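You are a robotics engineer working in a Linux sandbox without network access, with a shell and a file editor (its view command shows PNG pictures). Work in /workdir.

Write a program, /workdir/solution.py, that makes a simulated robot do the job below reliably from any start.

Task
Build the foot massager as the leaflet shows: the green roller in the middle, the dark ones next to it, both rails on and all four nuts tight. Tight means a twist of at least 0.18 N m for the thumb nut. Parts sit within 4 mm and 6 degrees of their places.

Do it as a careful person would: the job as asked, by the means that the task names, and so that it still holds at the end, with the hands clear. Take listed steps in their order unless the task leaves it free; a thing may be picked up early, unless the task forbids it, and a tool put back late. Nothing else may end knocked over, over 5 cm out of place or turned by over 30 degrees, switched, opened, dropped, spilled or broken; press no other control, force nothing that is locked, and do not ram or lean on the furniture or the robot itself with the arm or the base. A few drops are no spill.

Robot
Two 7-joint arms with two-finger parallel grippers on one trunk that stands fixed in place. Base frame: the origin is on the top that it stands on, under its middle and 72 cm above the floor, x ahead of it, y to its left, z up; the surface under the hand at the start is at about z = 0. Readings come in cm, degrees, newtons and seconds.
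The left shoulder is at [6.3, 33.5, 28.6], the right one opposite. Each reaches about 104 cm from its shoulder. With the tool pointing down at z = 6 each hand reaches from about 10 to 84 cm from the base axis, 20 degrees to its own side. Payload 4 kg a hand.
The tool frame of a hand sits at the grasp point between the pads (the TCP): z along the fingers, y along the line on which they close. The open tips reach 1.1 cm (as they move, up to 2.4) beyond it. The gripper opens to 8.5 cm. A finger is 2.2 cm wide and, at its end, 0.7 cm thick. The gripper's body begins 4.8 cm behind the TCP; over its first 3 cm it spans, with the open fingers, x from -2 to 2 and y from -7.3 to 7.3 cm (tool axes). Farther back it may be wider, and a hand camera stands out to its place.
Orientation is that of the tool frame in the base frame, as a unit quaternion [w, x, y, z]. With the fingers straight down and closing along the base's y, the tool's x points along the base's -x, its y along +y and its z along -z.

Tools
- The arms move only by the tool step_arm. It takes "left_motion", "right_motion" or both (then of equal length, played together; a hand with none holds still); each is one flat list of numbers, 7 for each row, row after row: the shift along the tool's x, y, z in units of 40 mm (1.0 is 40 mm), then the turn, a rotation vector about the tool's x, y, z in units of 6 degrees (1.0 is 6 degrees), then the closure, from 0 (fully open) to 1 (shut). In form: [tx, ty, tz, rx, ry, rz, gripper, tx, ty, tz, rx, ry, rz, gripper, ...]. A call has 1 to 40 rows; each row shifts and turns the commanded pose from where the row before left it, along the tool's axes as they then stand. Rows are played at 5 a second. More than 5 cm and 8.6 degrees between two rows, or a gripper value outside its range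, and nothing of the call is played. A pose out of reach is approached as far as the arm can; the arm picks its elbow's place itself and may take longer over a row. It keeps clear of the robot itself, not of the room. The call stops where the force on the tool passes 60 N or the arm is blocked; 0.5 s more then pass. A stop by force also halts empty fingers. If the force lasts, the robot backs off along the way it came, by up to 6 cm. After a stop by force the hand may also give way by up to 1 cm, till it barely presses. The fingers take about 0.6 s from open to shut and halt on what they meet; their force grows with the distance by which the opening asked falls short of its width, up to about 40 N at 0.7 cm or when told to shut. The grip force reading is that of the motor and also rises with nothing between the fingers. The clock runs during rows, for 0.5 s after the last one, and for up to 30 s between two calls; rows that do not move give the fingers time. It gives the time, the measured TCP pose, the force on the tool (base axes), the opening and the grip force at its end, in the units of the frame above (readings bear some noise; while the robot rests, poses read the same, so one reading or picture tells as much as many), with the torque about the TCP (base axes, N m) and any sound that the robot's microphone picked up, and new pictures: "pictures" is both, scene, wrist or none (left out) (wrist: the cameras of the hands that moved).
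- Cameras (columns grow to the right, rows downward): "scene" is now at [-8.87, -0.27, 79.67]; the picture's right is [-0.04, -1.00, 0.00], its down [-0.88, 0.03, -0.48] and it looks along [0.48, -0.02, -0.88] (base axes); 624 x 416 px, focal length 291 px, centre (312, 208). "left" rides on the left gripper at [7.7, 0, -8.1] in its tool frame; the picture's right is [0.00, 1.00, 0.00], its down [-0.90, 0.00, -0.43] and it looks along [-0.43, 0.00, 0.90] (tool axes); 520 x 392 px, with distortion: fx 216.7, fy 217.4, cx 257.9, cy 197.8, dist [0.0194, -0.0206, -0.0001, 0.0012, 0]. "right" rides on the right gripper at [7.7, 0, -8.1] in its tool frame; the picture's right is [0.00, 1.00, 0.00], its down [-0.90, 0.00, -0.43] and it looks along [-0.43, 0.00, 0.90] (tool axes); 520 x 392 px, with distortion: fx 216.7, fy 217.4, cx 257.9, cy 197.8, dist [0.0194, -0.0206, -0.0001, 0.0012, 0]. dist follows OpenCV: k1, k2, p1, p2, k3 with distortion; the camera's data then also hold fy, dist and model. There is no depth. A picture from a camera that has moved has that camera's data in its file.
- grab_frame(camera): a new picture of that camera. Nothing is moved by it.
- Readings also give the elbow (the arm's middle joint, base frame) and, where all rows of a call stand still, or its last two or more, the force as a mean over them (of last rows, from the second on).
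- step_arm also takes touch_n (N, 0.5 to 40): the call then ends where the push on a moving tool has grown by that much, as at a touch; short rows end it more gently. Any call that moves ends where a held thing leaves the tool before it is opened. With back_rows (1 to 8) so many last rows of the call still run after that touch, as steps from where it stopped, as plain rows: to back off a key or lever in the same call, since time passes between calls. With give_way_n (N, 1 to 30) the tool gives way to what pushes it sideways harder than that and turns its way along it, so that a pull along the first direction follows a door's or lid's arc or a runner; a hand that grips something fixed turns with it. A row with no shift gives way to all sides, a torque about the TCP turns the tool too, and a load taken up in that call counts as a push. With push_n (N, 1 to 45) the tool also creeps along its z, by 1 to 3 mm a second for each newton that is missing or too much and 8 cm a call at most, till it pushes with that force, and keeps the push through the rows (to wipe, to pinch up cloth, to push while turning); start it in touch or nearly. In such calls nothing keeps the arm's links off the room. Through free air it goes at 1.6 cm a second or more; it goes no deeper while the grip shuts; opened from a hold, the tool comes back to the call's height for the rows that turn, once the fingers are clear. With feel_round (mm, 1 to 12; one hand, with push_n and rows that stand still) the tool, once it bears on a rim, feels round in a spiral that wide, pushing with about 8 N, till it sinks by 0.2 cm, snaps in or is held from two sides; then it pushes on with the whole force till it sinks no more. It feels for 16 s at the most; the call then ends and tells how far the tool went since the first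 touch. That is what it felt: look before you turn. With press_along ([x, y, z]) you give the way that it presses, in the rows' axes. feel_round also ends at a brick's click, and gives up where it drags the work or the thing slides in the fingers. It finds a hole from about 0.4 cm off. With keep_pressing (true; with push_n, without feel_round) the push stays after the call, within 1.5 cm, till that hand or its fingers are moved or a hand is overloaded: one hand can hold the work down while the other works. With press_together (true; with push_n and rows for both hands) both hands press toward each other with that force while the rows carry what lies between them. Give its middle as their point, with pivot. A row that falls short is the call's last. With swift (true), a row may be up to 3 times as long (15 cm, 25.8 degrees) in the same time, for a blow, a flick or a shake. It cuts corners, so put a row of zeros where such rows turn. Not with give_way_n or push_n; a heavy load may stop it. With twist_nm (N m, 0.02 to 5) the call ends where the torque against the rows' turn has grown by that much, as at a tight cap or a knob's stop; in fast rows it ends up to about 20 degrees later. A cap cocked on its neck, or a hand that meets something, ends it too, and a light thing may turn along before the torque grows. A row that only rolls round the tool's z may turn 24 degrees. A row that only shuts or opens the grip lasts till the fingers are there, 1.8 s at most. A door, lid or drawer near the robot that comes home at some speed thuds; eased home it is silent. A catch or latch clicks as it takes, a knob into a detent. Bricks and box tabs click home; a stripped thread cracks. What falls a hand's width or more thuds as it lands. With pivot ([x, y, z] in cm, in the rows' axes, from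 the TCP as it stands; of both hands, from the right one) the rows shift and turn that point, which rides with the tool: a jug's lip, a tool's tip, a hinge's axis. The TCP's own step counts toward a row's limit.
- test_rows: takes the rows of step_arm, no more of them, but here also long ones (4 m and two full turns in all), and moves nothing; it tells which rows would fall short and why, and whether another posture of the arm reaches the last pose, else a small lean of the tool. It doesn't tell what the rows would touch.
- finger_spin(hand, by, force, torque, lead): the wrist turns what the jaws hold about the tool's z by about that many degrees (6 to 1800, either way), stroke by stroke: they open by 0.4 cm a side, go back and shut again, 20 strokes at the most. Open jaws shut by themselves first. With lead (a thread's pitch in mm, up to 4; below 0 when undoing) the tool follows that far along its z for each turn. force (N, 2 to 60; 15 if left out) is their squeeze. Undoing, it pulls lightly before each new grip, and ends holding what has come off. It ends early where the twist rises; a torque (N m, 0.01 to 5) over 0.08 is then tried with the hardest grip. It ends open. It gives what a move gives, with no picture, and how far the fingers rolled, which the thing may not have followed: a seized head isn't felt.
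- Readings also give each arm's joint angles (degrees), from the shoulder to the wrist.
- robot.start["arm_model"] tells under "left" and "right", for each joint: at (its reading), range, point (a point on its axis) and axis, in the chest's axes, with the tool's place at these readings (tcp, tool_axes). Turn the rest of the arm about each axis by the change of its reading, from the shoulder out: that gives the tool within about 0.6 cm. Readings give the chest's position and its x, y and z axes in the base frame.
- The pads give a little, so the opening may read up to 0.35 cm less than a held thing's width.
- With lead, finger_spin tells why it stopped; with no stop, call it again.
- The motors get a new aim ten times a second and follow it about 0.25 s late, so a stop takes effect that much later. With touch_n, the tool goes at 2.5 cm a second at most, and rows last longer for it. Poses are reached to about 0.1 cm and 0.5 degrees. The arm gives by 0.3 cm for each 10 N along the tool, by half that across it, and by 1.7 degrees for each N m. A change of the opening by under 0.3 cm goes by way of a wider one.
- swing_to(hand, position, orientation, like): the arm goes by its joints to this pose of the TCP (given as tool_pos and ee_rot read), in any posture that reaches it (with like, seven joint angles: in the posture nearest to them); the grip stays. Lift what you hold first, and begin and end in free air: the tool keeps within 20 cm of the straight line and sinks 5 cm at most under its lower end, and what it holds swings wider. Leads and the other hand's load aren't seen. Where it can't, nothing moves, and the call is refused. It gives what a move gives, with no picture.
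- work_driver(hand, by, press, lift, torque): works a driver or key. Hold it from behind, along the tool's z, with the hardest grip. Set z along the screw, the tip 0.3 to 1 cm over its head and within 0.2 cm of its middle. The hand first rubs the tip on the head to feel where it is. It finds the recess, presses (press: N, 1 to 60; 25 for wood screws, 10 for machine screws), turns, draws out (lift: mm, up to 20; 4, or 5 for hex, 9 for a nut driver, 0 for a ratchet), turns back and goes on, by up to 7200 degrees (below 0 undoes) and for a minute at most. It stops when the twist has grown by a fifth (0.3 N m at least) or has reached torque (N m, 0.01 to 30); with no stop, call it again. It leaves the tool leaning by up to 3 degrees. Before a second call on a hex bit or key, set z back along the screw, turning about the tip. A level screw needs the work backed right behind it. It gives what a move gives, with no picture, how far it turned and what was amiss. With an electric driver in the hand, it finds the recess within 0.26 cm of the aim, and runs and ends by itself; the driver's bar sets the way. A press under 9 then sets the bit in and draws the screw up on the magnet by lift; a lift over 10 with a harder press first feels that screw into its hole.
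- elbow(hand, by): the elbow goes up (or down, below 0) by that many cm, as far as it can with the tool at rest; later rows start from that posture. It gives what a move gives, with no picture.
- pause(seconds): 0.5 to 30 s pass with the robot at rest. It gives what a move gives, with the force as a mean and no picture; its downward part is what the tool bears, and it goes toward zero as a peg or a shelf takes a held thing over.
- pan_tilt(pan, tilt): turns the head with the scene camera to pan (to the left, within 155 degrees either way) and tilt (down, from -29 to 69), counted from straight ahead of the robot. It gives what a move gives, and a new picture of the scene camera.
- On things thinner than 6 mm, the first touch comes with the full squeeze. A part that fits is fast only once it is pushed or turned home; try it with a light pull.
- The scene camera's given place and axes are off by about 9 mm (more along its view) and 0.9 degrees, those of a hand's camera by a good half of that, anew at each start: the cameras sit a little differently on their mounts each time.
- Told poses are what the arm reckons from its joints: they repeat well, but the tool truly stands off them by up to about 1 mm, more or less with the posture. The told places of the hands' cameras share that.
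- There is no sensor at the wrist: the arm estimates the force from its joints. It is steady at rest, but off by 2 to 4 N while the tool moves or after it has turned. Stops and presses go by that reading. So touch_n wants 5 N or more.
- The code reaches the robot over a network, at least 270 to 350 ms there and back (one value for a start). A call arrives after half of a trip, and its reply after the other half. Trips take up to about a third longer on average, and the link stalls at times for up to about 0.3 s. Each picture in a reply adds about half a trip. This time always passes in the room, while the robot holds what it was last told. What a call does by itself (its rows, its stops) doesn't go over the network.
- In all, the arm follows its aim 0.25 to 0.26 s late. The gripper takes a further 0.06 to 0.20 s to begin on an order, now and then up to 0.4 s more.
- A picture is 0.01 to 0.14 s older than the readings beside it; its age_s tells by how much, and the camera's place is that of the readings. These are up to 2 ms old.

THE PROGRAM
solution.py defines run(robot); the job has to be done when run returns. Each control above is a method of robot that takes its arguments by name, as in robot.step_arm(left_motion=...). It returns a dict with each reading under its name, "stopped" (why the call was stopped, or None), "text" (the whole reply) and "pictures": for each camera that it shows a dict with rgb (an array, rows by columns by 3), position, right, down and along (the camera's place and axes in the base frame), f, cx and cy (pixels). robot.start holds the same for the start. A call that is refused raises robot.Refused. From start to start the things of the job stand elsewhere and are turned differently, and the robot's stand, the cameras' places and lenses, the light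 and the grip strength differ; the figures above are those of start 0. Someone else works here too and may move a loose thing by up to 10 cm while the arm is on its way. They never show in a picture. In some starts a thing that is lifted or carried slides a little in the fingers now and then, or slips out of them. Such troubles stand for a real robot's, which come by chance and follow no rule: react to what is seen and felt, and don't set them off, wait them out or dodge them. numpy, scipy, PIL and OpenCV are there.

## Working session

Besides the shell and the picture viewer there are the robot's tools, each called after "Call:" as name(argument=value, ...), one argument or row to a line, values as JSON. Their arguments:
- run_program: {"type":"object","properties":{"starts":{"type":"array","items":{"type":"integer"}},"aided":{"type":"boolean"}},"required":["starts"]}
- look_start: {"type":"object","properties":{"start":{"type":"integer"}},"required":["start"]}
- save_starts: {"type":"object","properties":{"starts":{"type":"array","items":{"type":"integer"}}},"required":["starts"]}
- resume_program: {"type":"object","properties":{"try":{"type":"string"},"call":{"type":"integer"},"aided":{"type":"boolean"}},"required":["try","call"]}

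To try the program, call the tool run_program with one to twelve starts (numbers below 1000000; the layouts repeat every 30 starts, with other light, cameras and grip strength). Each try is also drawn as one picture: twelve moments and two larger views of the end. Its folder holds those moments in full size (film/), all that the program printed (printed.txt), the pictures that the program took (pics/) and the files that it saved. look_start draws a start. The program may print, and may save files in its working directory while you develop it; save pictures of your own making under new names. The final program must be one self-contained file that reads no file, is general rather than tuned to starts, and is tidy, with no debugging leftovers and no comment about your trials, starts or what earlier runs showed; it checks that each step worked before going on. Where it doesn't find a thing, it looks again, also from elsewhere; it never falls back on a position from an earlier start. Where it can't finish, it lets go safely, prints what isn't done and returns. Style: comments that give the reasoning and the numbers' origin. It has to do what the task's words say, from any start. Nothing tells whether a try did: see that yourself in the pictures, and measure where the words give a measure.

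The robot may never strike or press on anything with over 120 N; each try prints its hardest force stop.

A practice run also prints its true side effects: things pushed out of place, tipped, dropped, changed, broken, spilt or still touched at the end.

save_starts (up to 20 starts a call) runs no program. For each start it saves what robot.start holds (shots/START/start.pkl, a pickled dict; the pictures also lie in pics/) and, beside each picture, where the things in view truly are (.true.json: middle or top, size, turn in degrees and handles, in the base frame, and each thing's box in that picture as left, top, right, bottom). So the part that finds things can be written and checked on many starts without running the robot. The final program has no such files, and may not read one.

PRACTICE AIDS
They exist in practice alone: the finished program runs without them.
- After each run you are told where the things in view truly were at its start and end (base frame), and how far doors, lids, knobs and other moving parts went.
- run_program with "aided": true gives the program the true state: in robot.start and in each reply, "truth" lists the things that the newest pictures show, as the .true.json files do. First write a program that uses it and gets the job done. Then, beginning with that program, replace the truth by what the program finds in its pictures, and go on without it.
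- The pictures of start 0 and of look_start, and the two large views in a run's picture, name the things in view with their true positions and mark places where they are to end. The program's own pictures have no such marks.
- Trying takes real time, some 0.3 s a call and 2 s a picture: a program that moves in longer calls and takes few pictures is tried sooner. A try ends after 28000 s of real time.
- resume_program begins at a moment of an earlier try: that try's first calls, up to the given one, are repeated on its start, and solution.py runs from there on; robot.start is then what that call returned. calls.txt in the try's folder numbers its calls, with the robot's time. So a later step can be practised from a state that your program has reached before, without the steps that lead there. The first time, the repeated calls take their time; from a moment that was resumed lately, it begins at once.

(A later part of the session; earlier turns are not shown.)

```bash
cd /workdir && wc -l src/*.py && cat build.sh && cat src/a_core.py src/b_shapes.py
```

```text
   68 src/a_core.py
  142 src/b_shapes.py
  186 src/c_view.py
  161 src/d_search.py
   81 src/e_room.py
  125 src/f_arm.py
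  799 src/g_job.py
 1562 total
#!/bin/bash
cd /workdir; cat src/*.py > solution.py; [ "$1" = final ] || cat dev/tail.py "$@" >> solution.py; python -m py_compile solution.py; wc -l solution.py
import collections
import copy
import itertools

import cv2
import numpy as np
from scipy import ndimage, signal
from scipy.spatial.transform import Rotation

# ---------------------------------------------------------------- poses
# Lengths are in cm and angles in degrees. A pose is a 4 x 4 matrix.

inv = np.linalg.inv
norm = np.linalg.norm
UP = np.array([0., 0., 1.])


def pose(x=0., y=0., z=0., rx=0., ry=0., rz=0.):
    """A shift and a turn, the turn as a rotation vector."""
    T = np.eye(4)
    T[:3, :3] = cv2.Rodrigues(np.radians([rx, ry, rz]))[0]
    T[:3, 3] = x, y, z
    return T


def six(T):
    """The six numbers that pose() takes."""
    return np.r_[T[:3, 3], Rotation.from_matrix(T[:3, :3]).as_rotvec(degrees=True)]


def apply(T, points):
    return np.asarray(points, float) @ T[:3, :3].T + T[:3, 3]


def wrap(angle):
    return (angle + 180) % 360 - 180


def heading(v):
    return np.degrees(np.arctan2(v[1], v[0]))


def unit(v):
    return v / (norm(v, axis=-1, keepdims=True) + 1e-12)


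def corners(box):
    """The corners of a box, which is given as (x0, x1, y0, y1, z0, z1)."""
    return np.array(list(itertools.product(box[:2], box[2:4], box[4:])), float)


# ---------------------------------------------------------------- the hand

OPEN = 8.5


def tip(width):
    """How far the finger tips reach beyond the TCP: they swing on links 5.75 long."""
    return np.sqrt(5.75 ** 2 - (3.7 - (OPEN - width) / 2) ** 2) - 3.3


def finger_boxes(width):
    """Pad, its thicker back and the links of the finger on the tool's +y side."""
    h, t = width / 2, tip(width)
    return [(-1.1, 1.1, h, h + .75, t - 3.9, t),
            (-.8, .8, h, h + 1.35, t - 4.3, t - .7),
            (-2, 2, h, h + 3.3, t - 7, t - 4.2)]


# ---------------------------------------------------------------- the things
# All sizes were measured on the kit. Each thing has its own axes: x along its length, z up.
# outline(eye) gives points on the edges that a camera at `eye` sees, and their directions.

PITCH = 5.6                # between the frame's slots
WALL_TOP = 4.8
STUD_X, STUD_Y, STUD_TOP = 8.4, 7.4, 6.9
AXLE_Z = 4.0               # a seated roller's axis
RAIL_Z = 5.25              # a seated rail's middle
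NUT_Z = 6.6                # a tight nut's middle


def line(a, b, step=.5):
    a, b = np.array(a, float), np.array(b, float)
    n = max(1, round(norm(b - a) / step))
    return a + np.outer((np.arange(n) + .5) / n, b - a), np.tile(unit(b - a), (n, 1))


def circle(centre, radius, count):
    a = np.arange(count) * 2 * np.pi / count
    c, s = np.cos(a), np.sin(a)
    return centre + radius * np.c_[c, s, 0 * a], np.c_[-s, c, 0 * a]


def rectangle(x0, x1, y0, y1, z, step=.5, trim=.2):
    """The four sides, without the corners, which are rounded."""
    return ([line([x0 + trim, y, z], [x1 - trim, y, z], step) for y in (y0, y1)]
            + [line([x, y0 + trim, z], [x, y1 - trim, z], step / 2) for x in (x0, x1)])


def joined(pieces):
    return np.vstack([p for p, _ in pieces]), np.vstack([d for _, d in pieces])


def stud_outline(x, y, eye, z0):
    across = unit(np.cross(UP, eye - [x, y, 0])) * .3
    return [line([x, y, z0 + .1] + s * across, [x, y, STUD_TOP - .25] + s * across, .2) for s in (-1, 1)]


class Frame:
    """The frame, with the rails that are on it (by the side, +1 or -1, of their wall)."""

    def __init__(self, rails=(), nuts=()):
        self.rails, self.nuts = rails, nuts

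    def outline(self, eye):
        # The slots' chamfered mouths, 1.14 wide, cut each wall's top into six pieces.
        cuts = [-13.4] + [k * PITCH + s * .57 for k in range(-2, 3) for s in (-1, 1)] + [13.4]
        pieces = []
        for side in (-1, 1):
            if side in self.rails:
                P, D = Rail().outline(eye - [0, side * STUD_Y, RAIL_Z], holes=False)
                pieces.append((P + [0, side * STUD_Y, RAIL_Z], D))
            else:
                for x0, x1 in zip(cuts[::2], cuts[1::2]):
                    pieces += rectangle(x0, x1, side * STUD_Y - .9, side * STUD_Y + .9, WALL_TOP, .7)
            for end in (-1, 1):
                if (end, side) not in self.nuts:
                    foot = WALL_TOP + .9 * (side in self.rails)
                    pieces += stud_outline(end * STUD_X, side * STUD_Y, eye, foot)
        return joined(pieces)


class Rail:
    """27 x 2 x 0.9, with a hole 0.72 wide for each stud. Its two faces look alike."""

    def outline(self, eye, holes=True):
        near, top = np.copysign([1, .45], eye[1:])
        aside, over = abs(eye[1:]) - [1, .45]           # how far the eye stands off a side and a face
        pieces = [line([-13.2, near, top], [13.2, near, top])]
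        if over > .1 * aside:
            pieces = rectangle(-13.5, 13.5, -1, 1, top, .5, .3)
        if aside > .2 * over:
            pieces.append(line([-13.2, near, -top], [13.2, near, -top]))
        for end in (-1, 1):
            if over < .5 * aside:
                pieces.append(line([end * 13.5, .8 * near, -.35], [end * 13.5, .8 * near, .35], .15))
            elif holes:
                pieces.append(circle([end * STUD_X, 0, top], .36, 28))
        return joined(pieces)


class Hole:
    """The mouth of a nut's hole, 0.82 wide. From close by it is far sharper than the fluted rim."""

    def outline(self, eye):
        return circle([0, 0, .9 * np.sign(eye[2])], .41, 32)


class Turned:
    """A body of revolution. Its profile is a list of (place along the axis, radius)."""

    def __init__(self, profile, axes, rings=()):
        self.profile, self.axes, self.rings = np.array(profile, float), np.array(axes, float), rings

    def outline(self, eye):
        eye = self.axes @ eye                           # from here on the axis is z
        z, r = self.profile.T
        rise, flare = np.diff(z), np.diff(r)
        pieces = []
        for k in range(len(z) - 1):
            # The two lines along which the view grazes this cone.
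            graze = (r[k] + flare[k] / max(rise[k], 1e-6) * (eye[2] - z[k])) / norm(eye[:2])
            if rise[k] > 0 and abs(graze) < 1:
                for a in np.radians(heading(eye)) + np.array([-1, 1]) * np.arccos(graze):
                    pieces.append(line(*([r[i] * np.cos(a), r[i] * np.sin(a), z[i]] for i in (k, k + 1)), .25))
            # A ridge is part of the outline where one of its two faces is turned away.
            if k and flare[k - 1] * rise[k] > flare[k] * rise[k - 1]:
                P, D = circle([0, 0, z[k]], r[k], int(8 + 16 * r[k]))
                outward, upward = P[:, :2] @ eye[:2] / r[k] - r[k], eye[2] - z[k]
                below, above = (rise[i] * outward > flare[i] * upward for i in (k - 1, k))
                pieces.append((P[below != above], D[below != above]))
        pieces += [circle([0, 0, height], radius, 16) for height, radius in self.rings]
        P, D = joined(pieces)
        ray = P[:, None] + np.arange(.1, 4, .1)[:, None] * unit(eye - P)[:, None]
        inside = ((norm(ray[..., :2], axis=2) < np.interp(ray[..., 2], z, r) - .02)
                  & (ray[..., 2] > z[0]) & (ray[..., 2] < z[-1]))
        seen = ~inside.any(1)
        return P[seen] @ self.axes, D[seen] @ self.axes


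PIECES = {'jade': 5, 'ribbed': 16, 'toothed': 8}       # beads, ribs or wheels on a roller


def roller(count, piece):
    """A roller whose 12.8 long body repeats one piece, on a steel axle 0.6 thick and 16.2 long."""
    body = [(-6.4 + (k + u) * 12.8 / count, r) for k in range(count) for u, r in piece] + [(6.4, piece[0][1])]
    axle = [(6.4, .3), (8.1, .3), (8.1, 0)]
    return Turned([(-x, r) for x, r in axle[::-1]] + body + axle, np.eye(3)[[1, 2, 0]])


SHAPES = {
    'jade': roller(PIECES['jade'], [(0, 1.15), (.15, 1.55), (.37, 1.76), (.63, 1.76), (.85, 1.55)]),
    'ribbed': roller(PIECES['ribbed'], [(0, 1.72), (.5, 1.45)]),
    'toothed': roller(PIECES['toothed'], [(0, 1.15), (.3, 1.8), (.7, 1.8)]),
    'rail': Rail(),
    # The nut's grip is fluted and 2.6 across, but its outline shows at the flutes' depth.
    'nut': Turned([(-.9, 0), (-.9, .75), (-.25, .75), (-.1, 1.14), (.75, 1.14), (.9, 1.07), (.9, 0)], np.eye(3),
                  rings=[(.9, 1.07), (.9, .38), (-.9, .38)]),
}
```

```bash
cd /workdir && cat src/c_view.py src/d_search.py
```

```text
# ---------------------------------------------------------------- pictures

class View:
    """One picture of a hand camera. `mount` is that camera's error on its mount."""

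    def __init__(self, picture, tool, width, mount):
        self.rgb = picture['rgb'].astype(np.float32)
        self.told = np.eye(4)
        axes = np.array([picture['right'], picture['down'], picture['along']]).T
        self.told[:3, :3] = Rotation.from_matrix(axes).as_matrix()
        self.told[:3, 3] = picture['position']
        self.tool, self.mount = tool, mount
        self.focal = np.array([picture['f'], picture['fy']])
        self.centre = np.array([picture['cx'], picture['cy']])
        self.dist = picture['dist']
        # Brightness and two colour differences; brass on wood shows mainly in the latter.
        r, g, b = cv2.split(self.rgb)
        self.tones = np.dstack([(r + g + b) / 3, r - g, g - b])
        self.level = cv2.GaussianBlur(self.tones[..., 0], (0, 0), 4) + 20
        self.clear = np.zeros(self.level.shape, np.uint8)
        self.clear[4:-55, 4:-4] = 1                     # the gripper's body fills the last rows
        for side in (-1, 1):
            pad, back, link = (corners(box) for box in finger_boxes(width))
            root = corners((-2, 2, 0, 5, -7.5, -7.5))
            for points in (np.vstack([pad, back]), np.vstack([link, root])):
                self.hide(apply(self.tool, points * [1, side, 1]), 3 if mount.any() else 12)

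    @property
    def camera(self):
        return self.told @ pose(*self.mount)

    def project(self, points):
        C = apply(inv(self.camera), points)
        x, y = (C[..., k] / np.maximum(C[..., 2], .3) for k in (0, 1))
        r2 = np.minimum(x * x + y * y, 3)               # the lens model holds inside the picture only
        k1, k2, p1, p2, k3 = self.dist
        gain = 1 + r2 * (k1 + r2 * (k2 + r2 * k3))
        return np.stack([x * gain + 2 * p1 * x * y + p2 * (r2 + 2 * x * x),
                         y * gain + p1 * (r2 + 2 * y * y) + 2 * p2 * x * y], -1) * self.focal + self.centre

    def hide(self, points, margin=3):
        """Disregards what lies behind the hull of these points."""
        hull = cv2.convexHull(self.project(points).astype(np.int32))
        cv2.fillConvexPoly(self.clear, hull, 0)
        cv2.polylines(self.clear, [hull], True, 0, 2 * margin)

    def without(self, hulls):
        """A copy that disregards what lies behind each of these sets of points."""
        view = copy.copy(self)
        view.clear = self.clear.copy()
        for points in hulls:
            ahead = points[apply(inv(self.camera), points)[:, 2] > 4]
            if len(ahead) > 2:
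                view.hide(ahead)
        return view

    def sees(self, pixels):
        return sample(self.clear, pixels, cv2.INTER_NEAREST) > 0

    def trace(self, shape, T):
        """The shape's outline points that are in sight, their pixels and the edges' normals there."""
        P, D = shape.outline(apply(inv(T), self.camera[:3, 3]))
        pixels = self.project(apply(T, P))
        normals = unit(self.project(apply(T, P + .02 * D)) - pixels)[:, ::-1] * [1, -1]
        seen = self.sees(pixels)
        return P[seen], pixels[seen], normals[seen]

    def edges(self, shape, T, reach):
        """Looks across the outline, `reach` pixels each way, for the edge that is really there."""
        P, pixels, normals = self.trace(shape, T)
        steps = np.arange(-reach - 1.5, reach + 1.6, .25)
        across = pixels[:, None] + steps[:, None] * normals[:, None]
        along = (normals[:, ::-1] * [1, -1])[:, None]
        profile = sum(sample(self.tones, across + k * along, cv2.INTER_CUBIC) for k in (-1, 0, 1)) / 3
        slope = norm(ndimage.gaussian_filter1d(profile, 2, axis=1, order=1), axis=2) * 4
        slope /= sample(self.level, pixels)[:, None]
        inner = slope[:, 6:-6]
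        peaks = (inner >= slope[:, 5:-7]) & (inner >= slope[:, 7:-5])
        merit = peaks * inner * np.exp(-.7 * (steps[6:-6] / reach) ** 2)
        rows, best = np.arange(len(P)), merit.argmax(1) + 6
        a, b, c = (slope[rows, best + k] for k in (-1, 0, 1))
        offset = steps[best] + np.clip(.125 * (a - c) / np.minimum(a - 2 * b + c, -1e-9), -.2, .2)
        # A change of 1 % a pixel is grain or wood figure, one of 5 % is surely an edge.
        weight = np.clip((b - .01) / .04, 0, 1) * peaks.any(1)
        return P, pixels + offset[:, None] * normals, normals, weight

    def flow(self):
        return edge_field(self.tones, self.level, 1.2)


def sample(image, pixels, how=cv2.INTER_LINEAR):
    """The image at these pixels, and zero outside it."""
    shape = pixels.shape[:-1] + image.shape[2:]
    if pixels.size == 0:
        return np.zeros(shape, image.dtype)
    grid = pixels.astype(np.float32).reshape(len(pixels), -1, 2)
    return cv2.remap(image, grid, None, how).reshape(shape)


def edge_field(tones, level, blur):
    """Each pixel's edge as a complex number of twice its angle, so that dark-to-light and
    light-to-dark count alike and clutter cancels; its size levels off at 1."""
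    tones = cv2.GaussianBlur(tones, (0, 0), .7)
    slope = (cv2.Sobel(tones, -1, 1, 0) + 1j * cv2.Sobel(tones, -1, 0, 1)) / (8 * level[..., None])
    field = (slope ** 2).sum(2) / ((abs(slope) ** 2).sum(2) + .04 ** 2)
    return ndimage.gaussian_filter(field, blur).astype(np.complex64)


def misfit(view, T, edges):
    P, found, normals, _ = edges
    return ((view.project(apply(T, P)) - found) * normals).sum(1)


def descend(x, sigma, residuals, weights, scale):
    """Gauss-Newton steps on residuals in pixels, robust beyond `scale`, with x held to zero by sigma."""
    for _ in range(3):
        r = residuals(x)
        J = np.array([(residuals(x + 1e-3 * e) - r) / 1e-3 for e in np.eye(len(x))])
        # Neighbouring edge points share their errors, so each counts as one of a pixel's noise.
        Jw = J * weights / (1 + (r / scale) ** 2)
        x = x - np.linalg.solve(Jw @ J.T + np.diag(sigma ** -2.), Jw @ r + x / sigma ** 2)
    return x


def support(shape, T, views):
    """The share of the outline in sight that lies on real edges."""
    hits = []
    for view in views:
        edges = view.edges(shape, T, 2)
        hits.append(edges[3] * np.exp(-(misfit(view, T, edges) / 1.2) ** 2))
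    hits = np.concatenate(hits)
    return hits.sum() / (len(hits) + 5)


def fit(shape, prior, sigma, views, tries=4):
    """The pose near `prior` whose outline fits the pictures best, and its support.
    sigma tells how far off the prior may be, along and about the shape's own axes."""
    sigma = np.maximum(sigma, 1e-3)
    # Rate many poses roughly first: ribs and slots repeat, so there are false fits close by.
    guesses = np.random.default_rng(0).normal(size=(6000, 6)) * sigma
    guesses[0] = 0
    rating = -.003 * ((guesses / sigma) ** 2).sum(1)
    for view in views:
        P, pixels, normals = view.trace(shape, prior)
        if len(P) > 5:
            few = slice(None, None, 1 + len(P) // 200)
            J = np.array([view.project(apply(prior @ pose(*(.01 * e)), P[few])) - pixels[few] for e in np.eye(6)])
            field = (view.flow() * view.clear).astype(np.complex64)
            seen = sample(np.dstack([field.real, field.imag]), pixels[few] + np.tensordot(guesses, J / .01, 1))
            wanted = (normals[few] @ [1, 1j]) ** 2
            rating += (seen[..., 0] * wanted.real + seen[..., 1] * wanted.imag).mean(1) / len(views)
    results = []
    for _ in range(tries):
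        x = guesses[rating.argmax()]
        rating[norm((guesses - x) / sigma, axis=1) < .8] = -9
        for reach in (4, 3, 2, 1.5):
            edges = [view.edges(shape, prior @ pose(*x), reach) for view in views]
            x = descend(x, sigma,
                        lambda x: np.concatenate([misfit(v, prior @ pose(*x), e) for v, e in zip(views, edges)]),
                        np.concatenate([e[3] for e in edges]), reach / 3)
        share = support(shape, prior @ pose(*x), views)
        results.append((share - .003 * ((x / sigma) ** 2).sum(), share, prior @ pose(*x)))
    _, share, T = max(results, key=lambda result: result[0])
    return T, share


def calibrate(views, frame):
    """Finds the camera's error on its mount from pictures of the frame from several sides.
    The views share one `mount`, which is set. Returns the frame's pose and its support."""
    shape, mount = Frame(), views[0].mount
    places = [fit(shape, frame, [.6, .6, .5, 1, 1, 1.5], [view], 6)[0] for view in views]
    sigma = np.array([2, 2, .05, .1, .1, 3] + [.5] * 3 + [.8] * 3)
    x = np.r_[np.zeros(6), mount]

    def residuals(x):
        mount[:] = x[6:]
        return np.concatenate([misfit(v, frame @ pose(*x[:6]), e) for v, e in zip(views, edges)])

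    for reach, scale in ((1.5, 5), (3, 1), (2, .6), (1.5, .5)):
        edges = [view.edges(shape, place, reach) for view, place in zip(views, places)]
        x = descend(x, sigma, residuals, np.concatenate([e[3] for e in edges]), scale)
        mount[:] = x[6:]
        places = [frame @ pose(*x[:6])] * len(views)
    return places[0], support(shape, places[0], views)


# ---------------------------------------------------------------- searching the table

CELL = .25                 # the size of a pixel of the top view


def ramp(x, low, high):
    return np.clip((x - low) / (high - low), 0, 1)


def colours(view, pixels):
    """The logarithm of these pixels' colours over the table's, which takes out the light's cast."""
    log = np.log(view.rgb[view.clear > 0] + 6)
    red, yellow = log[:, 0] - log[:, 1], log[:, 1] - log[:, 2]
    wood = (red > .08) & (red < .45) & (yellow > .2) & (yellow < .7) & (log[:, 0] > 4.4)
    rgb = sample(cv2.GaussianBlur(view.rgb, (0, 0), .6), pixels)
    burnt_out = .4 * ramp(rgb.min(-1, keepdims=True), 190, 240)     # brighter than it can read
    return np.log(rgb + 6) + burnt_out - np.median(log[wood] if wood.any() else log, 0)


def likeness(kind, log, blur):
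    """How much each pixel looks like that kind, 0 to 1, from the logarithm of its colour over
    the table's. `blur` is the number of pixels in half a centimetre."""
    light, red, yellow = log.mean(-1), log[..., 0] - log[..., 1], log[..., 1] - log[..., 2]
    # White gloss on the table lowers `yellow` twice as much as `red`, so this leaves gloss out.
    redder = red - .5 * yellow
    busy = cv2.GaussianBlur(abs(light - cv2.GaussianBlur(light, (0, 0), .8 * blur)), (0, 0), blur)
    return {
        'frame': lambda: 0 * light,
        'tray': lambda: ramp(red, -.15, -.3) * ramp(light, 0, -.2),
        'leaflet': lambda: ramp(yellow, -.15, -.3) * ramp(light, -.7, -.4),
        'jade': lambda: ramp(red, -.1, -.25) * ramp(busy, .05, .12) * ramp(light, -.9, -.5),
        'ribbed': lambda: ramp(redder, .15, .35) * ramp(light, -.5, -.9),
        'toothed': lambda: ramp(abs(red - .03), .2, .1) * ramp(abs(yellow), .3, .15) * ramp(busy, .03, .08),
        'rail': lambda: ramp(redder, .05, .18),
        'nut': lambda: np.maximum(ramp(yellow - red, .12, .35) * ramp(red, -.32, -.2), ramp(light, .5, .8)),
    }[kind]().astype(np.float32)


# For each kind: the height at which it shows, the half-sizes of its coloured patch, the turns to try.
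LOOKS = {
    'frame': (WALL_TOP, 13.4, 8.3, range(0, 180, 3)),
    'tray': (.5, 14.5, 13, range(-20, 21, 4)),
    'leaflet': (0, 1, 21, range(-20, 21, 4)),
    'jade': (2.5, 6.4, 1.6, range(0, 180, 6)),
    'ribbed': (2.5, 6.4, 1.7, range(0, 180, 6)),
    'toothed': (2.5, 6.4, 1.7, range(0, 180, 6)),
    'rail': (1.8, 13.5, 1, range(0, 180, 3)),
    'nut': (2, 1.25, 1.25, [0]),
}


def top_view(views, z):
    """The pictures laid on the plane at height z, each spot taken from the camera nearest to it."""
    grid = np.stack(np.meshgrid(np.arange(-4, 62, CELL), np.arange(-76, 76, CELL), z, indexing='ij'), -1)[:, :, 0]
    log, nearest = np.zeros(grid.shape, np.float32), np.full(grid.shape[:2], 60.)
    for view in views:
        pixels, distance = view.project(grid), norm(grid - view.camera[:3, 3], axis=2)
        better = view.sees(pixels) & (distance < nearest)
        log[better], nearest[better] = colours(view, pixels)[better], distance[better]
    return grid, log, cv2.erode((nearest < 60).astype(np.uint8), np.ones((5, 5)))


def candidates(kind, views, count, rise=0, shape=None):
    """The most likely places of that kind, best first, by its colour and its outline from above.
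    `rise` is how much higher than on the table it is looked for."""
    height, long, wide, turns = LOOKS[kind]
    grid, log, seen = top_view(views, height + rise)
    colour = likeness(kind, log, .5 / CELL) * seen
    tones = np.dstack([log.mean(2), log[..., 0] - log[..., 1], log[..., 1] - log[..., 2]])
    field = edge_field(tones, np.ones(seen.shape), 1) * seen
    half = int(np.hypot(long, wide) / CELL) + 8
    offsets = np.stack(np.mgrid[-half:half + 1, -half:half + 1], -1) * CELL
    shape = shape or SHAPES.get(kind)
    scores = []
    for turn in turns:
        T = pose(rz=turn)
        x, y = np.moveaxis(abs(offsets @ T[:2, :2]), -1, 0)
        outside = np.hypot(x, y) - long if kind == 'nut' else np.maximum(x - long, y - wide)
        inner, ring = outside < 0, (outside > .3) & (outside < 1.5)
        if kind == 'leaflet':                           # more of it lies behind its lowest strip
            ring &= offsets @ T[:2, 0] < long
        score = signal.correlate(colour, inner / inner.sum() - .7 * ring / ring.sum(), 'same', 'fft')
        if shape:
            P, D = shape.outline(np.array([.01, .01, 999]))
            cells, D = np.round(apply(T, P)[:, :2] / CELL).astype(int) + half, apply(T, D)
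            template = np.zeros(inner.shape, np.complex64)
            np.add.at(template, tuple(cells.T), (D[:, 0] - 1j * D[:, 1]) ** 2 / len(P))
            score += signal.correlate(field, template, 'same', 'fft').real
        scores.append(score)
    best, which = np.max(scores, 0), np.argmax(scores, 0)
    found = []
    for _ in range(count):
        cell = np.unravel_index(best.argmax(), best.shape)
        T = pose(*grid[cell], rz=turns[which[cell]])
        found.append((best[cell], T))
        x, y = np.moveaxis(abs(apply(inv(T), grid)[..., :2]), -1, 0)
        best[(x < 1.7 * long) & (y < 1.7 * wide)] = -9
    return found


def colour_share(kind, T, views):
    """How much of the part, at this pose, has the colour of its kind, in the picture that shows it best."""
    _, long, wide, _ = LOOKS[kind]
    x, y = np.meshgrid(np.arange(-long - 1, long + 1, CELL / 2), np.arange(-wide - 1, wide + 1, CELL / 2))
    inner = (abs(np.hypot(x, y) - .75) < .25) if kind == 'nut' else (abs(x) < long - .3) & (abs(y) < .6 * wide)
    face = levelled(T) if kind == 'nut' else T
    points = apply(face, np.dstack([x, y, 0 * x + .9 * abs(T[2, 2]) * (kind == 'nut')]))
    shares = []
    for view in views:
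        pixels = view.project(points)
        seen = likeness(kind, colours(view, pixels), 1 / CELL)[inner & view.sees(pixels)]
        shares.append(seen.sum() / (len(seen) + .1 * inner.sum()))
    return max(shares)


def best_fit(shape, T, views, guesses):
    """The best of several fits. Each guess is (turn from T, sigma, handicap for being unusual)."""
    fits = [(fit(shape, T @ turn, sigma, views, 2), handicap) for turn, sigma, handicap in guesses]
    return max(fits, key=lambda f: f[0][1] - f[1])[0]


def levelled(T):
    """The same place and heading, without any tilt."""
    return pose(*T[:3, 3], rz=heading(T[:, 0]))


def unrolled(T):
    """The same place and x axis, with the y axis level."""
    return levelled(T) @ pose(ry=-np.degrees(np.arcsin(T[2, 0])))


def slant(T):
    """The angle between a pose's z axis and the vertical."""
    return np.degrees(np.arccos(np.clip(T[2, 2], -1, 1)))


def fit_loose(kind, T, views):
    """Fits a part that lies about at T, in any of the ways it can lie. None if it isn't there."""
    shape = SHAPES[kind]
    if kind == 'nut':
        T, flat, tipped = pose(*T[:3, 3]), [.4, .4, .3, 0, 0, 0], [.4, .4, .3, 12, 12, 0]
        found, share = best_fit(shape, T, views, [(pose(), flat, 0), (pose(), tipped, .04), (pose(rx=180), flat, .02)])
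        if share < .68:                                 # it may lie on its rim, or on its rim and its boss
            guesses = [(pose(rz=a) @ pose(rx=b), tipped, 0) for a in range(0, 360, 45) for b in (52, 90)]
            found, share = max((found, share), best_fit(shape, T, views, guesses), key=lambda f: f[1])
    elif kind == 'rail':                                # it may lean on something or stand on its edge
        found, rolls = T, (0, -22, 22, -45, 45, -68, 68, 90)
        for sigma in ([1, .6, .6, 8, 4, 2], [.4, .2, .2, 8, 1.5, .7]):      # first its line, then its roll
            found, share = best_fit(shape, unrolled(found), views, [(pose(rx=a), sigma, abs(a) / 3000) for a in rolls])
        found = found @ pose(rx=180 * (found[2, 2] < 0))
    else:
        found, share = fit(shape, unrolled(T), [.5, .4, .5, 0, 5, 3], views)
        # A fit that is off by a whole piece matches everywhere but at the ends.
        guesses = [(pose(x=k * 12.8 / PIECES[kind]), [.1, .1, .2, 0, 1, .7], 0) for k in range(-2, 3)]
        found, share = best_fit(shape, found, views, guesses)
    # True fits reach 0.6 or more in both; a wrong place stays under 0.45 in colour.
    there = share > .52 and colour_share(kind, found, views) > .5
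    still_there = support(shape, found, views[-1:]) > .4 and (
        kind == 'nut' or colour_share(kind, found, views[-1:]) > .35)
    return found if there and still_there else None
```

```bash
cd /workdir && cat src/e_room.py src/f_arm.py
```

```text
# ---------------------------------------------------------------- clearance

def block(T, box, is_round=False):
    """An obstacle: a box in the axes of T, or the cylinder along x that fits into it."""
    low, high = np.array(box[::2], float), np.array(box[1::2], float)
    return inv(T @ pose(*(low + high) / 2)), abs(high - low) / 2, is_round


def clearance(points, blocks):
    """The least distance of the points from the blocks; below zero where they overlap."""
    least = 9.
    middle = points.mean(0)
    spread = norm(points - middle, axis=1).max()
    for into, half, is_round in blocks:
        if norm(np.maximum(abs(apply(into, middle)) - half, 0)) < spread + least:
            local = abs(apply(into, points))
            over = np.c_[local[:, 0] - half[0], norm(local[:, 1:], axis=1) - half[1]] if is_round else local - half
            least = min(least, (norm(np.maximum(over, 0), axis=1) + np.minimum(over.max(1), 0)).min())
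    return least


def lattice(box, step):
    axes = [np.linspace(a, b, 2 + int(abs(b - a) / step)) for a, b in zip(box[::2], box[1::2])]
    return np.stack(np.meshgrid(*axes), -1).reshape(-1, 3)


def hand_points(opening, shut_to=None):
    """Points that fill the hand, and the room its fingers sweep while they shut."""
    fingers = [lattice(box, step) for width in {opening, shut_to or opening}
               for box, step in zip(finger_boxes(width), (.6, 1, 1.5))]
    fingers = np.vstack(fingers)
    knuckles, body, camera = (-2, 2, -7, 7, -9, -5.5), (-4, 4, -4.5, 4.5, -30, -7), (4, 10.3, -3, 3, -12, -7)
    return np.vstack([fingers, fingers * [1, -1, 1]] + [lattice(box, 3) for box in (knuckles, body, camera)])


def part_points(kind):
    if kind == 'rail':
        return lattice((-13.5, 13.5, -1, 1, -.45, .45), 2)
    if kind == 'nut':
        return np.vstack([circle([0, 0, z], r, 12)[0] for z, r in ((-.9, .8), (-.3, 1.3), (.9, 1.3))])
    rings = [circle([0, 0, x], 1.75, 12)[0] for x in np.linspace(-6.4, 6.4, 7)]
    return np.vstack(rings + [circle([0, 0, x], .3, 4)[0] for x in (-8.1, 8.1)])[:, [2, 0, 1]]


def part_blocks(kind, T):
    if kind == 'rail':
        return [block(T, (-13.5, 13.5, -1, 1, -.45, .45))]
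    if kind == 'nut':
        return [block(T @ pose(ry=90), (-.9, .9, -1.3, 1.3, -1.3, 1.3), True)]
    return [block(T, (-x, x, -r, r, -r, r), True) for x, r in ((6.4, 1.7), (8.1, .3))]


def frame_blocks(T):
    boxes = [(-13.5, 13.5, -8.3, 8.3, 0, 1.5)]
    for s in (-1, 1):
        boxes.append((-13.5, 13.5, s * 6.5, s * 8.3, 0, WALL_TOP))
        boxes += [(x - .3, x + .3, s * STUD_Y - .3, s * STUD_Y + .3, 0, STUD_TOP) for x in (-STUD_X, STUD_X)]
    return [block(T, box) for box in boxes]


def tray_blocks(T, side):
    """The rim, the roller racks, the rail supports and the nut pegs of the tray on that side."""
    rack_end = 4.8 if side > 0 else -1.4                # three notches on the left, two on the right
    boxes = [(x - .9, x + .9, -11.4 * side, rack_end * side, 0, 3.2) for x in (-3.4, 11.4)]
    boxes += [(-10.2, -9.8, y * side - .2, y * side + .2, 0, 1.6) for y in (-8.5, -.5)]
    for s in (-1, 1):
        boxes += [(s * 14.1, s * 14.5, -13, 13, 0, 1.15), (-14.5, 14.5, s * 12.6, s * 13, 0, 1.15),
                  (s * 10.6, s * 11.4, 8 * side, 12 * side, 0, 1.7)]
    return [block(T, box) for box in boxes]


def leaflet_blocks(T):
    """The leaflet, which leans back by 27 degrees from its foot, and the cabinet behind it."""
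    return [block(T @ pose(ry=27), (0, 1, -21, 21, 0, 30)), block(T, (8.5, 40, -27, 27, 0, 60))]


# The head's pole and the two arm stands: the robot keeps clear of them, but not what it carries.
STANDS = [block(pose(x, y, ry=-90), (0, 30, -r, r, -r, r), True)
          for x, y, r in ((0, 0, 5), (6.3, 33.5, 5.5), (6.3, -33.5, 5.5))]


# ---------------------------------------------------------------- the arms

DOWN = pose(rx=180)        # fingers down, camera toward +x
WRIST = 30.95              # from the TCP back to the wrist's centre
UPPER_ARM, FOREARM = 42.1, 31.4
NEAREST, FARTHEST = 25.3, 72.5     # the elbow's stops keep the wrist 24.3 to 73.5 from the shoulder
LEAST_TILT = 8             # of the upper arm: upright, it is in line with the first joint and the elbow strays
ROLL_LIMIT = 150           # the last joint turns 175 degrees each way


def hand_at(x, y, z, facing=0.):
    """The tool pointing down, with its camera on the side of `facing`."""
    return pose(x, y, z, rz=facing) @ DOWN


def raised(T, by):
    return pose(z=by) @ T


def facing_and_lean(T):
    """Splits the tool's orientation into a turn about the vertical and a lean (a rotation vector)."""
    axis = np.cross(-UP, T[:3, 2])
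    lean = unit(axis) * np.degrees(np.arctan2(norm(axis), -T[2, 2]))
    return heading((pose(0, 0, 0, *-lean) @ T)[:, 0]), lean


class Arm:
    def __init__(self, name, reply):
        self.name, self.side = name, 1 if name == 'left' else -1
        self.shoulder = np.array([6.3, 33.5 * self.side, 28.6])
        self.mount = np.zeros(6)
        self.read(reply)
        self.T = self.measured         # where the rows so far have put the tool
        self.readings = 1              # how many readings that rests on
        self.width = OPEN              # the opening asked for
        self.load = self.grip = None   # the kind of part it holds, and the tool's pose in that part's axes

    def read(self, reply):
        self.measured = pose(*reply[self.name + '_tool_pos'])
        self.measured[:3, :3] = Rotation.from_quat(np.roll(reply[self.name + '_ee_rot'], -1)).as_matrix()
        self.opening = reply[self.name + '_gripper_width']
        self.joints = reply[self.name + '_joint angles']

    def settle(self, afresh):
        """Brings T into line with the reading. Each move ends about 0.05 off, each time in another
        direction, so readings are averaged, unless the tool was stopped or moved by other means."""
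        off = six(inv(self.T) @ self.measured)
        self.readings = 1 if afresh or norm(off[:3]) > .4 or norm(off[3:]) > 2 else min(self.readings + 1, 4)
        self.T = self.T @ pose(*off / self.readings)

    def wrist(self, T):
        return T[:3, 3] - WRIST * T[:3, 2] - self.shoulder

    def roll(self, T):
        """About how far the last joint is turned in this pose."""
        return wrap(facing_and_lean(T)[0] - heading(self.wrist(T)))

    def bend(self, T):
        """The angle between the forearm and the tool in this pose, with the elbow up."""
        wrist = self.wrist(T)
        along, reach = unit(wrist), norm(wrist)
        drop = np.arccos((reach ** 2 + FOREARM ** 2 - UPPER_ARM ** 2) / (2 * reach * FOREARM))
        forearm = np.cos(drop) * along + np.sin(drop) * unit(along * along[2] - UP)
        return np.degrees(np.arccos(np.clip(forearm @ T[:3, 2], -1, 1)))

    def way_out(self, T, tilt=LEAST_TILT, margin=0.):
        """The level shift that takes the wrist far enough from both shoulders; zero if it is."""
        wrist = self.wrist(T)
        elbow = apply(pose(ry=tilt), UPPER_ARM * UP)
        own = max(np.sqrt(max(0, NEAREST ** 2 - wrist[2] ** 2)),
                  np.sqrt(max(0, FOREARM ** 2 - (wrist[2] - elbow[2]) ** 2)) + elbow[0])
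        # Nearer than 17 to the other shoulder, it meets the other arm.
        zones = (wrist * [1, 1, 0], own), (wrist * [1, 1, 0] + [0, 2 * self.shoulder[1], 0], 17)
        return sum(unit(away) * max(0, radius + margin - norm(away)) for away, radius in zones)

    def reaches(self, T):
        # The wrist bends by 117 degrees at most, and when it is straight its two rolls whirl.
        return (norm(self.wrist(T)) < FARTHEST and not self.way_out(T, margin=.4).any()
                and abs(self.roll(T)) < ROLL_LIMIT and 10 < self.bend(T) < 112)

    def is_twisted(self):
        """Whether the upper arm has rolled so far that the first joint may run into its stop."""
        return abs(self.joints[2]) > 45 or self.joints[1] < -15

    def points(self):
        """The hand and what it holds, in the tool's axes."""
        hand = hand_points(self.opening)
        return np.vstack([hand, apply(inv(self.grip), part_points(self.load))]) if self.load else hand

    def path(self, start, goal, step, tilt=LEAST_TILT):
        """Poses one row apart on the straight way to the goal. The tool turns the way round that
        the wrist allows, and swerves where the wrist would come too near a shoulder."""
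        (facing, lean), (_, goal_lean) = facing_and_lean(start), facing_and_lean(goal)
        roll = self.roll(start)
        if start is self.T:                             # near a half turn only the joint tells which way
            joint = -self.side * self.joints[6]
            roll = joint + wrap(roll - joint)
        turn = self.roll(goal) - roll + wrap(heading(self.wrist(goal)) - heading(self.wrist(start)))
        shift = goal[:3, 3] - start[:3, 3]
        rows = max(norm(shift) / step, np.hypot(turn, norm(goal_lean - lean)) / 8, .1)
        poses, last, astray = [start], start, self.way_out(start, tilt)
        for u in np.linspace(0, 1, int(rows * 12) + 2)[1:]:
            T = pose(*start[:3, 3] + u * shift, *lean + u * (goal_lean - lean)) @ hand_at(0, 0, 0, facing + u * turn)
            T[:3, 3] += self.way_out(T, tilt) - (1 - u) * astray
            stride = six(inv(poses[-1]) @ T)
            if last is not poses[-1] and (norm(stride[:3]) > step or norm(stride[3:]) > 8.3):
                poses.append(last)
            last = T
        return poses[1:] + [last]

    def rows(self, goals, step=4.5, tilt=LEAST_TILT):
        """Rows through the goals, with a still row at each so that no corner is cut."""
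        rows = []
        for goal in goals:
            for T in self.path(self.T, goal, step, tilt):
                rows.append([*six(inv(self.T) @ T) / [4, 4, 4, 6, 6, 6], self.still()[6]])
                self.T = T
            self.T = self.T.copy()
            rows.append(self.still())
        return rows

    def still(self):
        return [0.] * 6 + [1 - self.width / OPEN]
```

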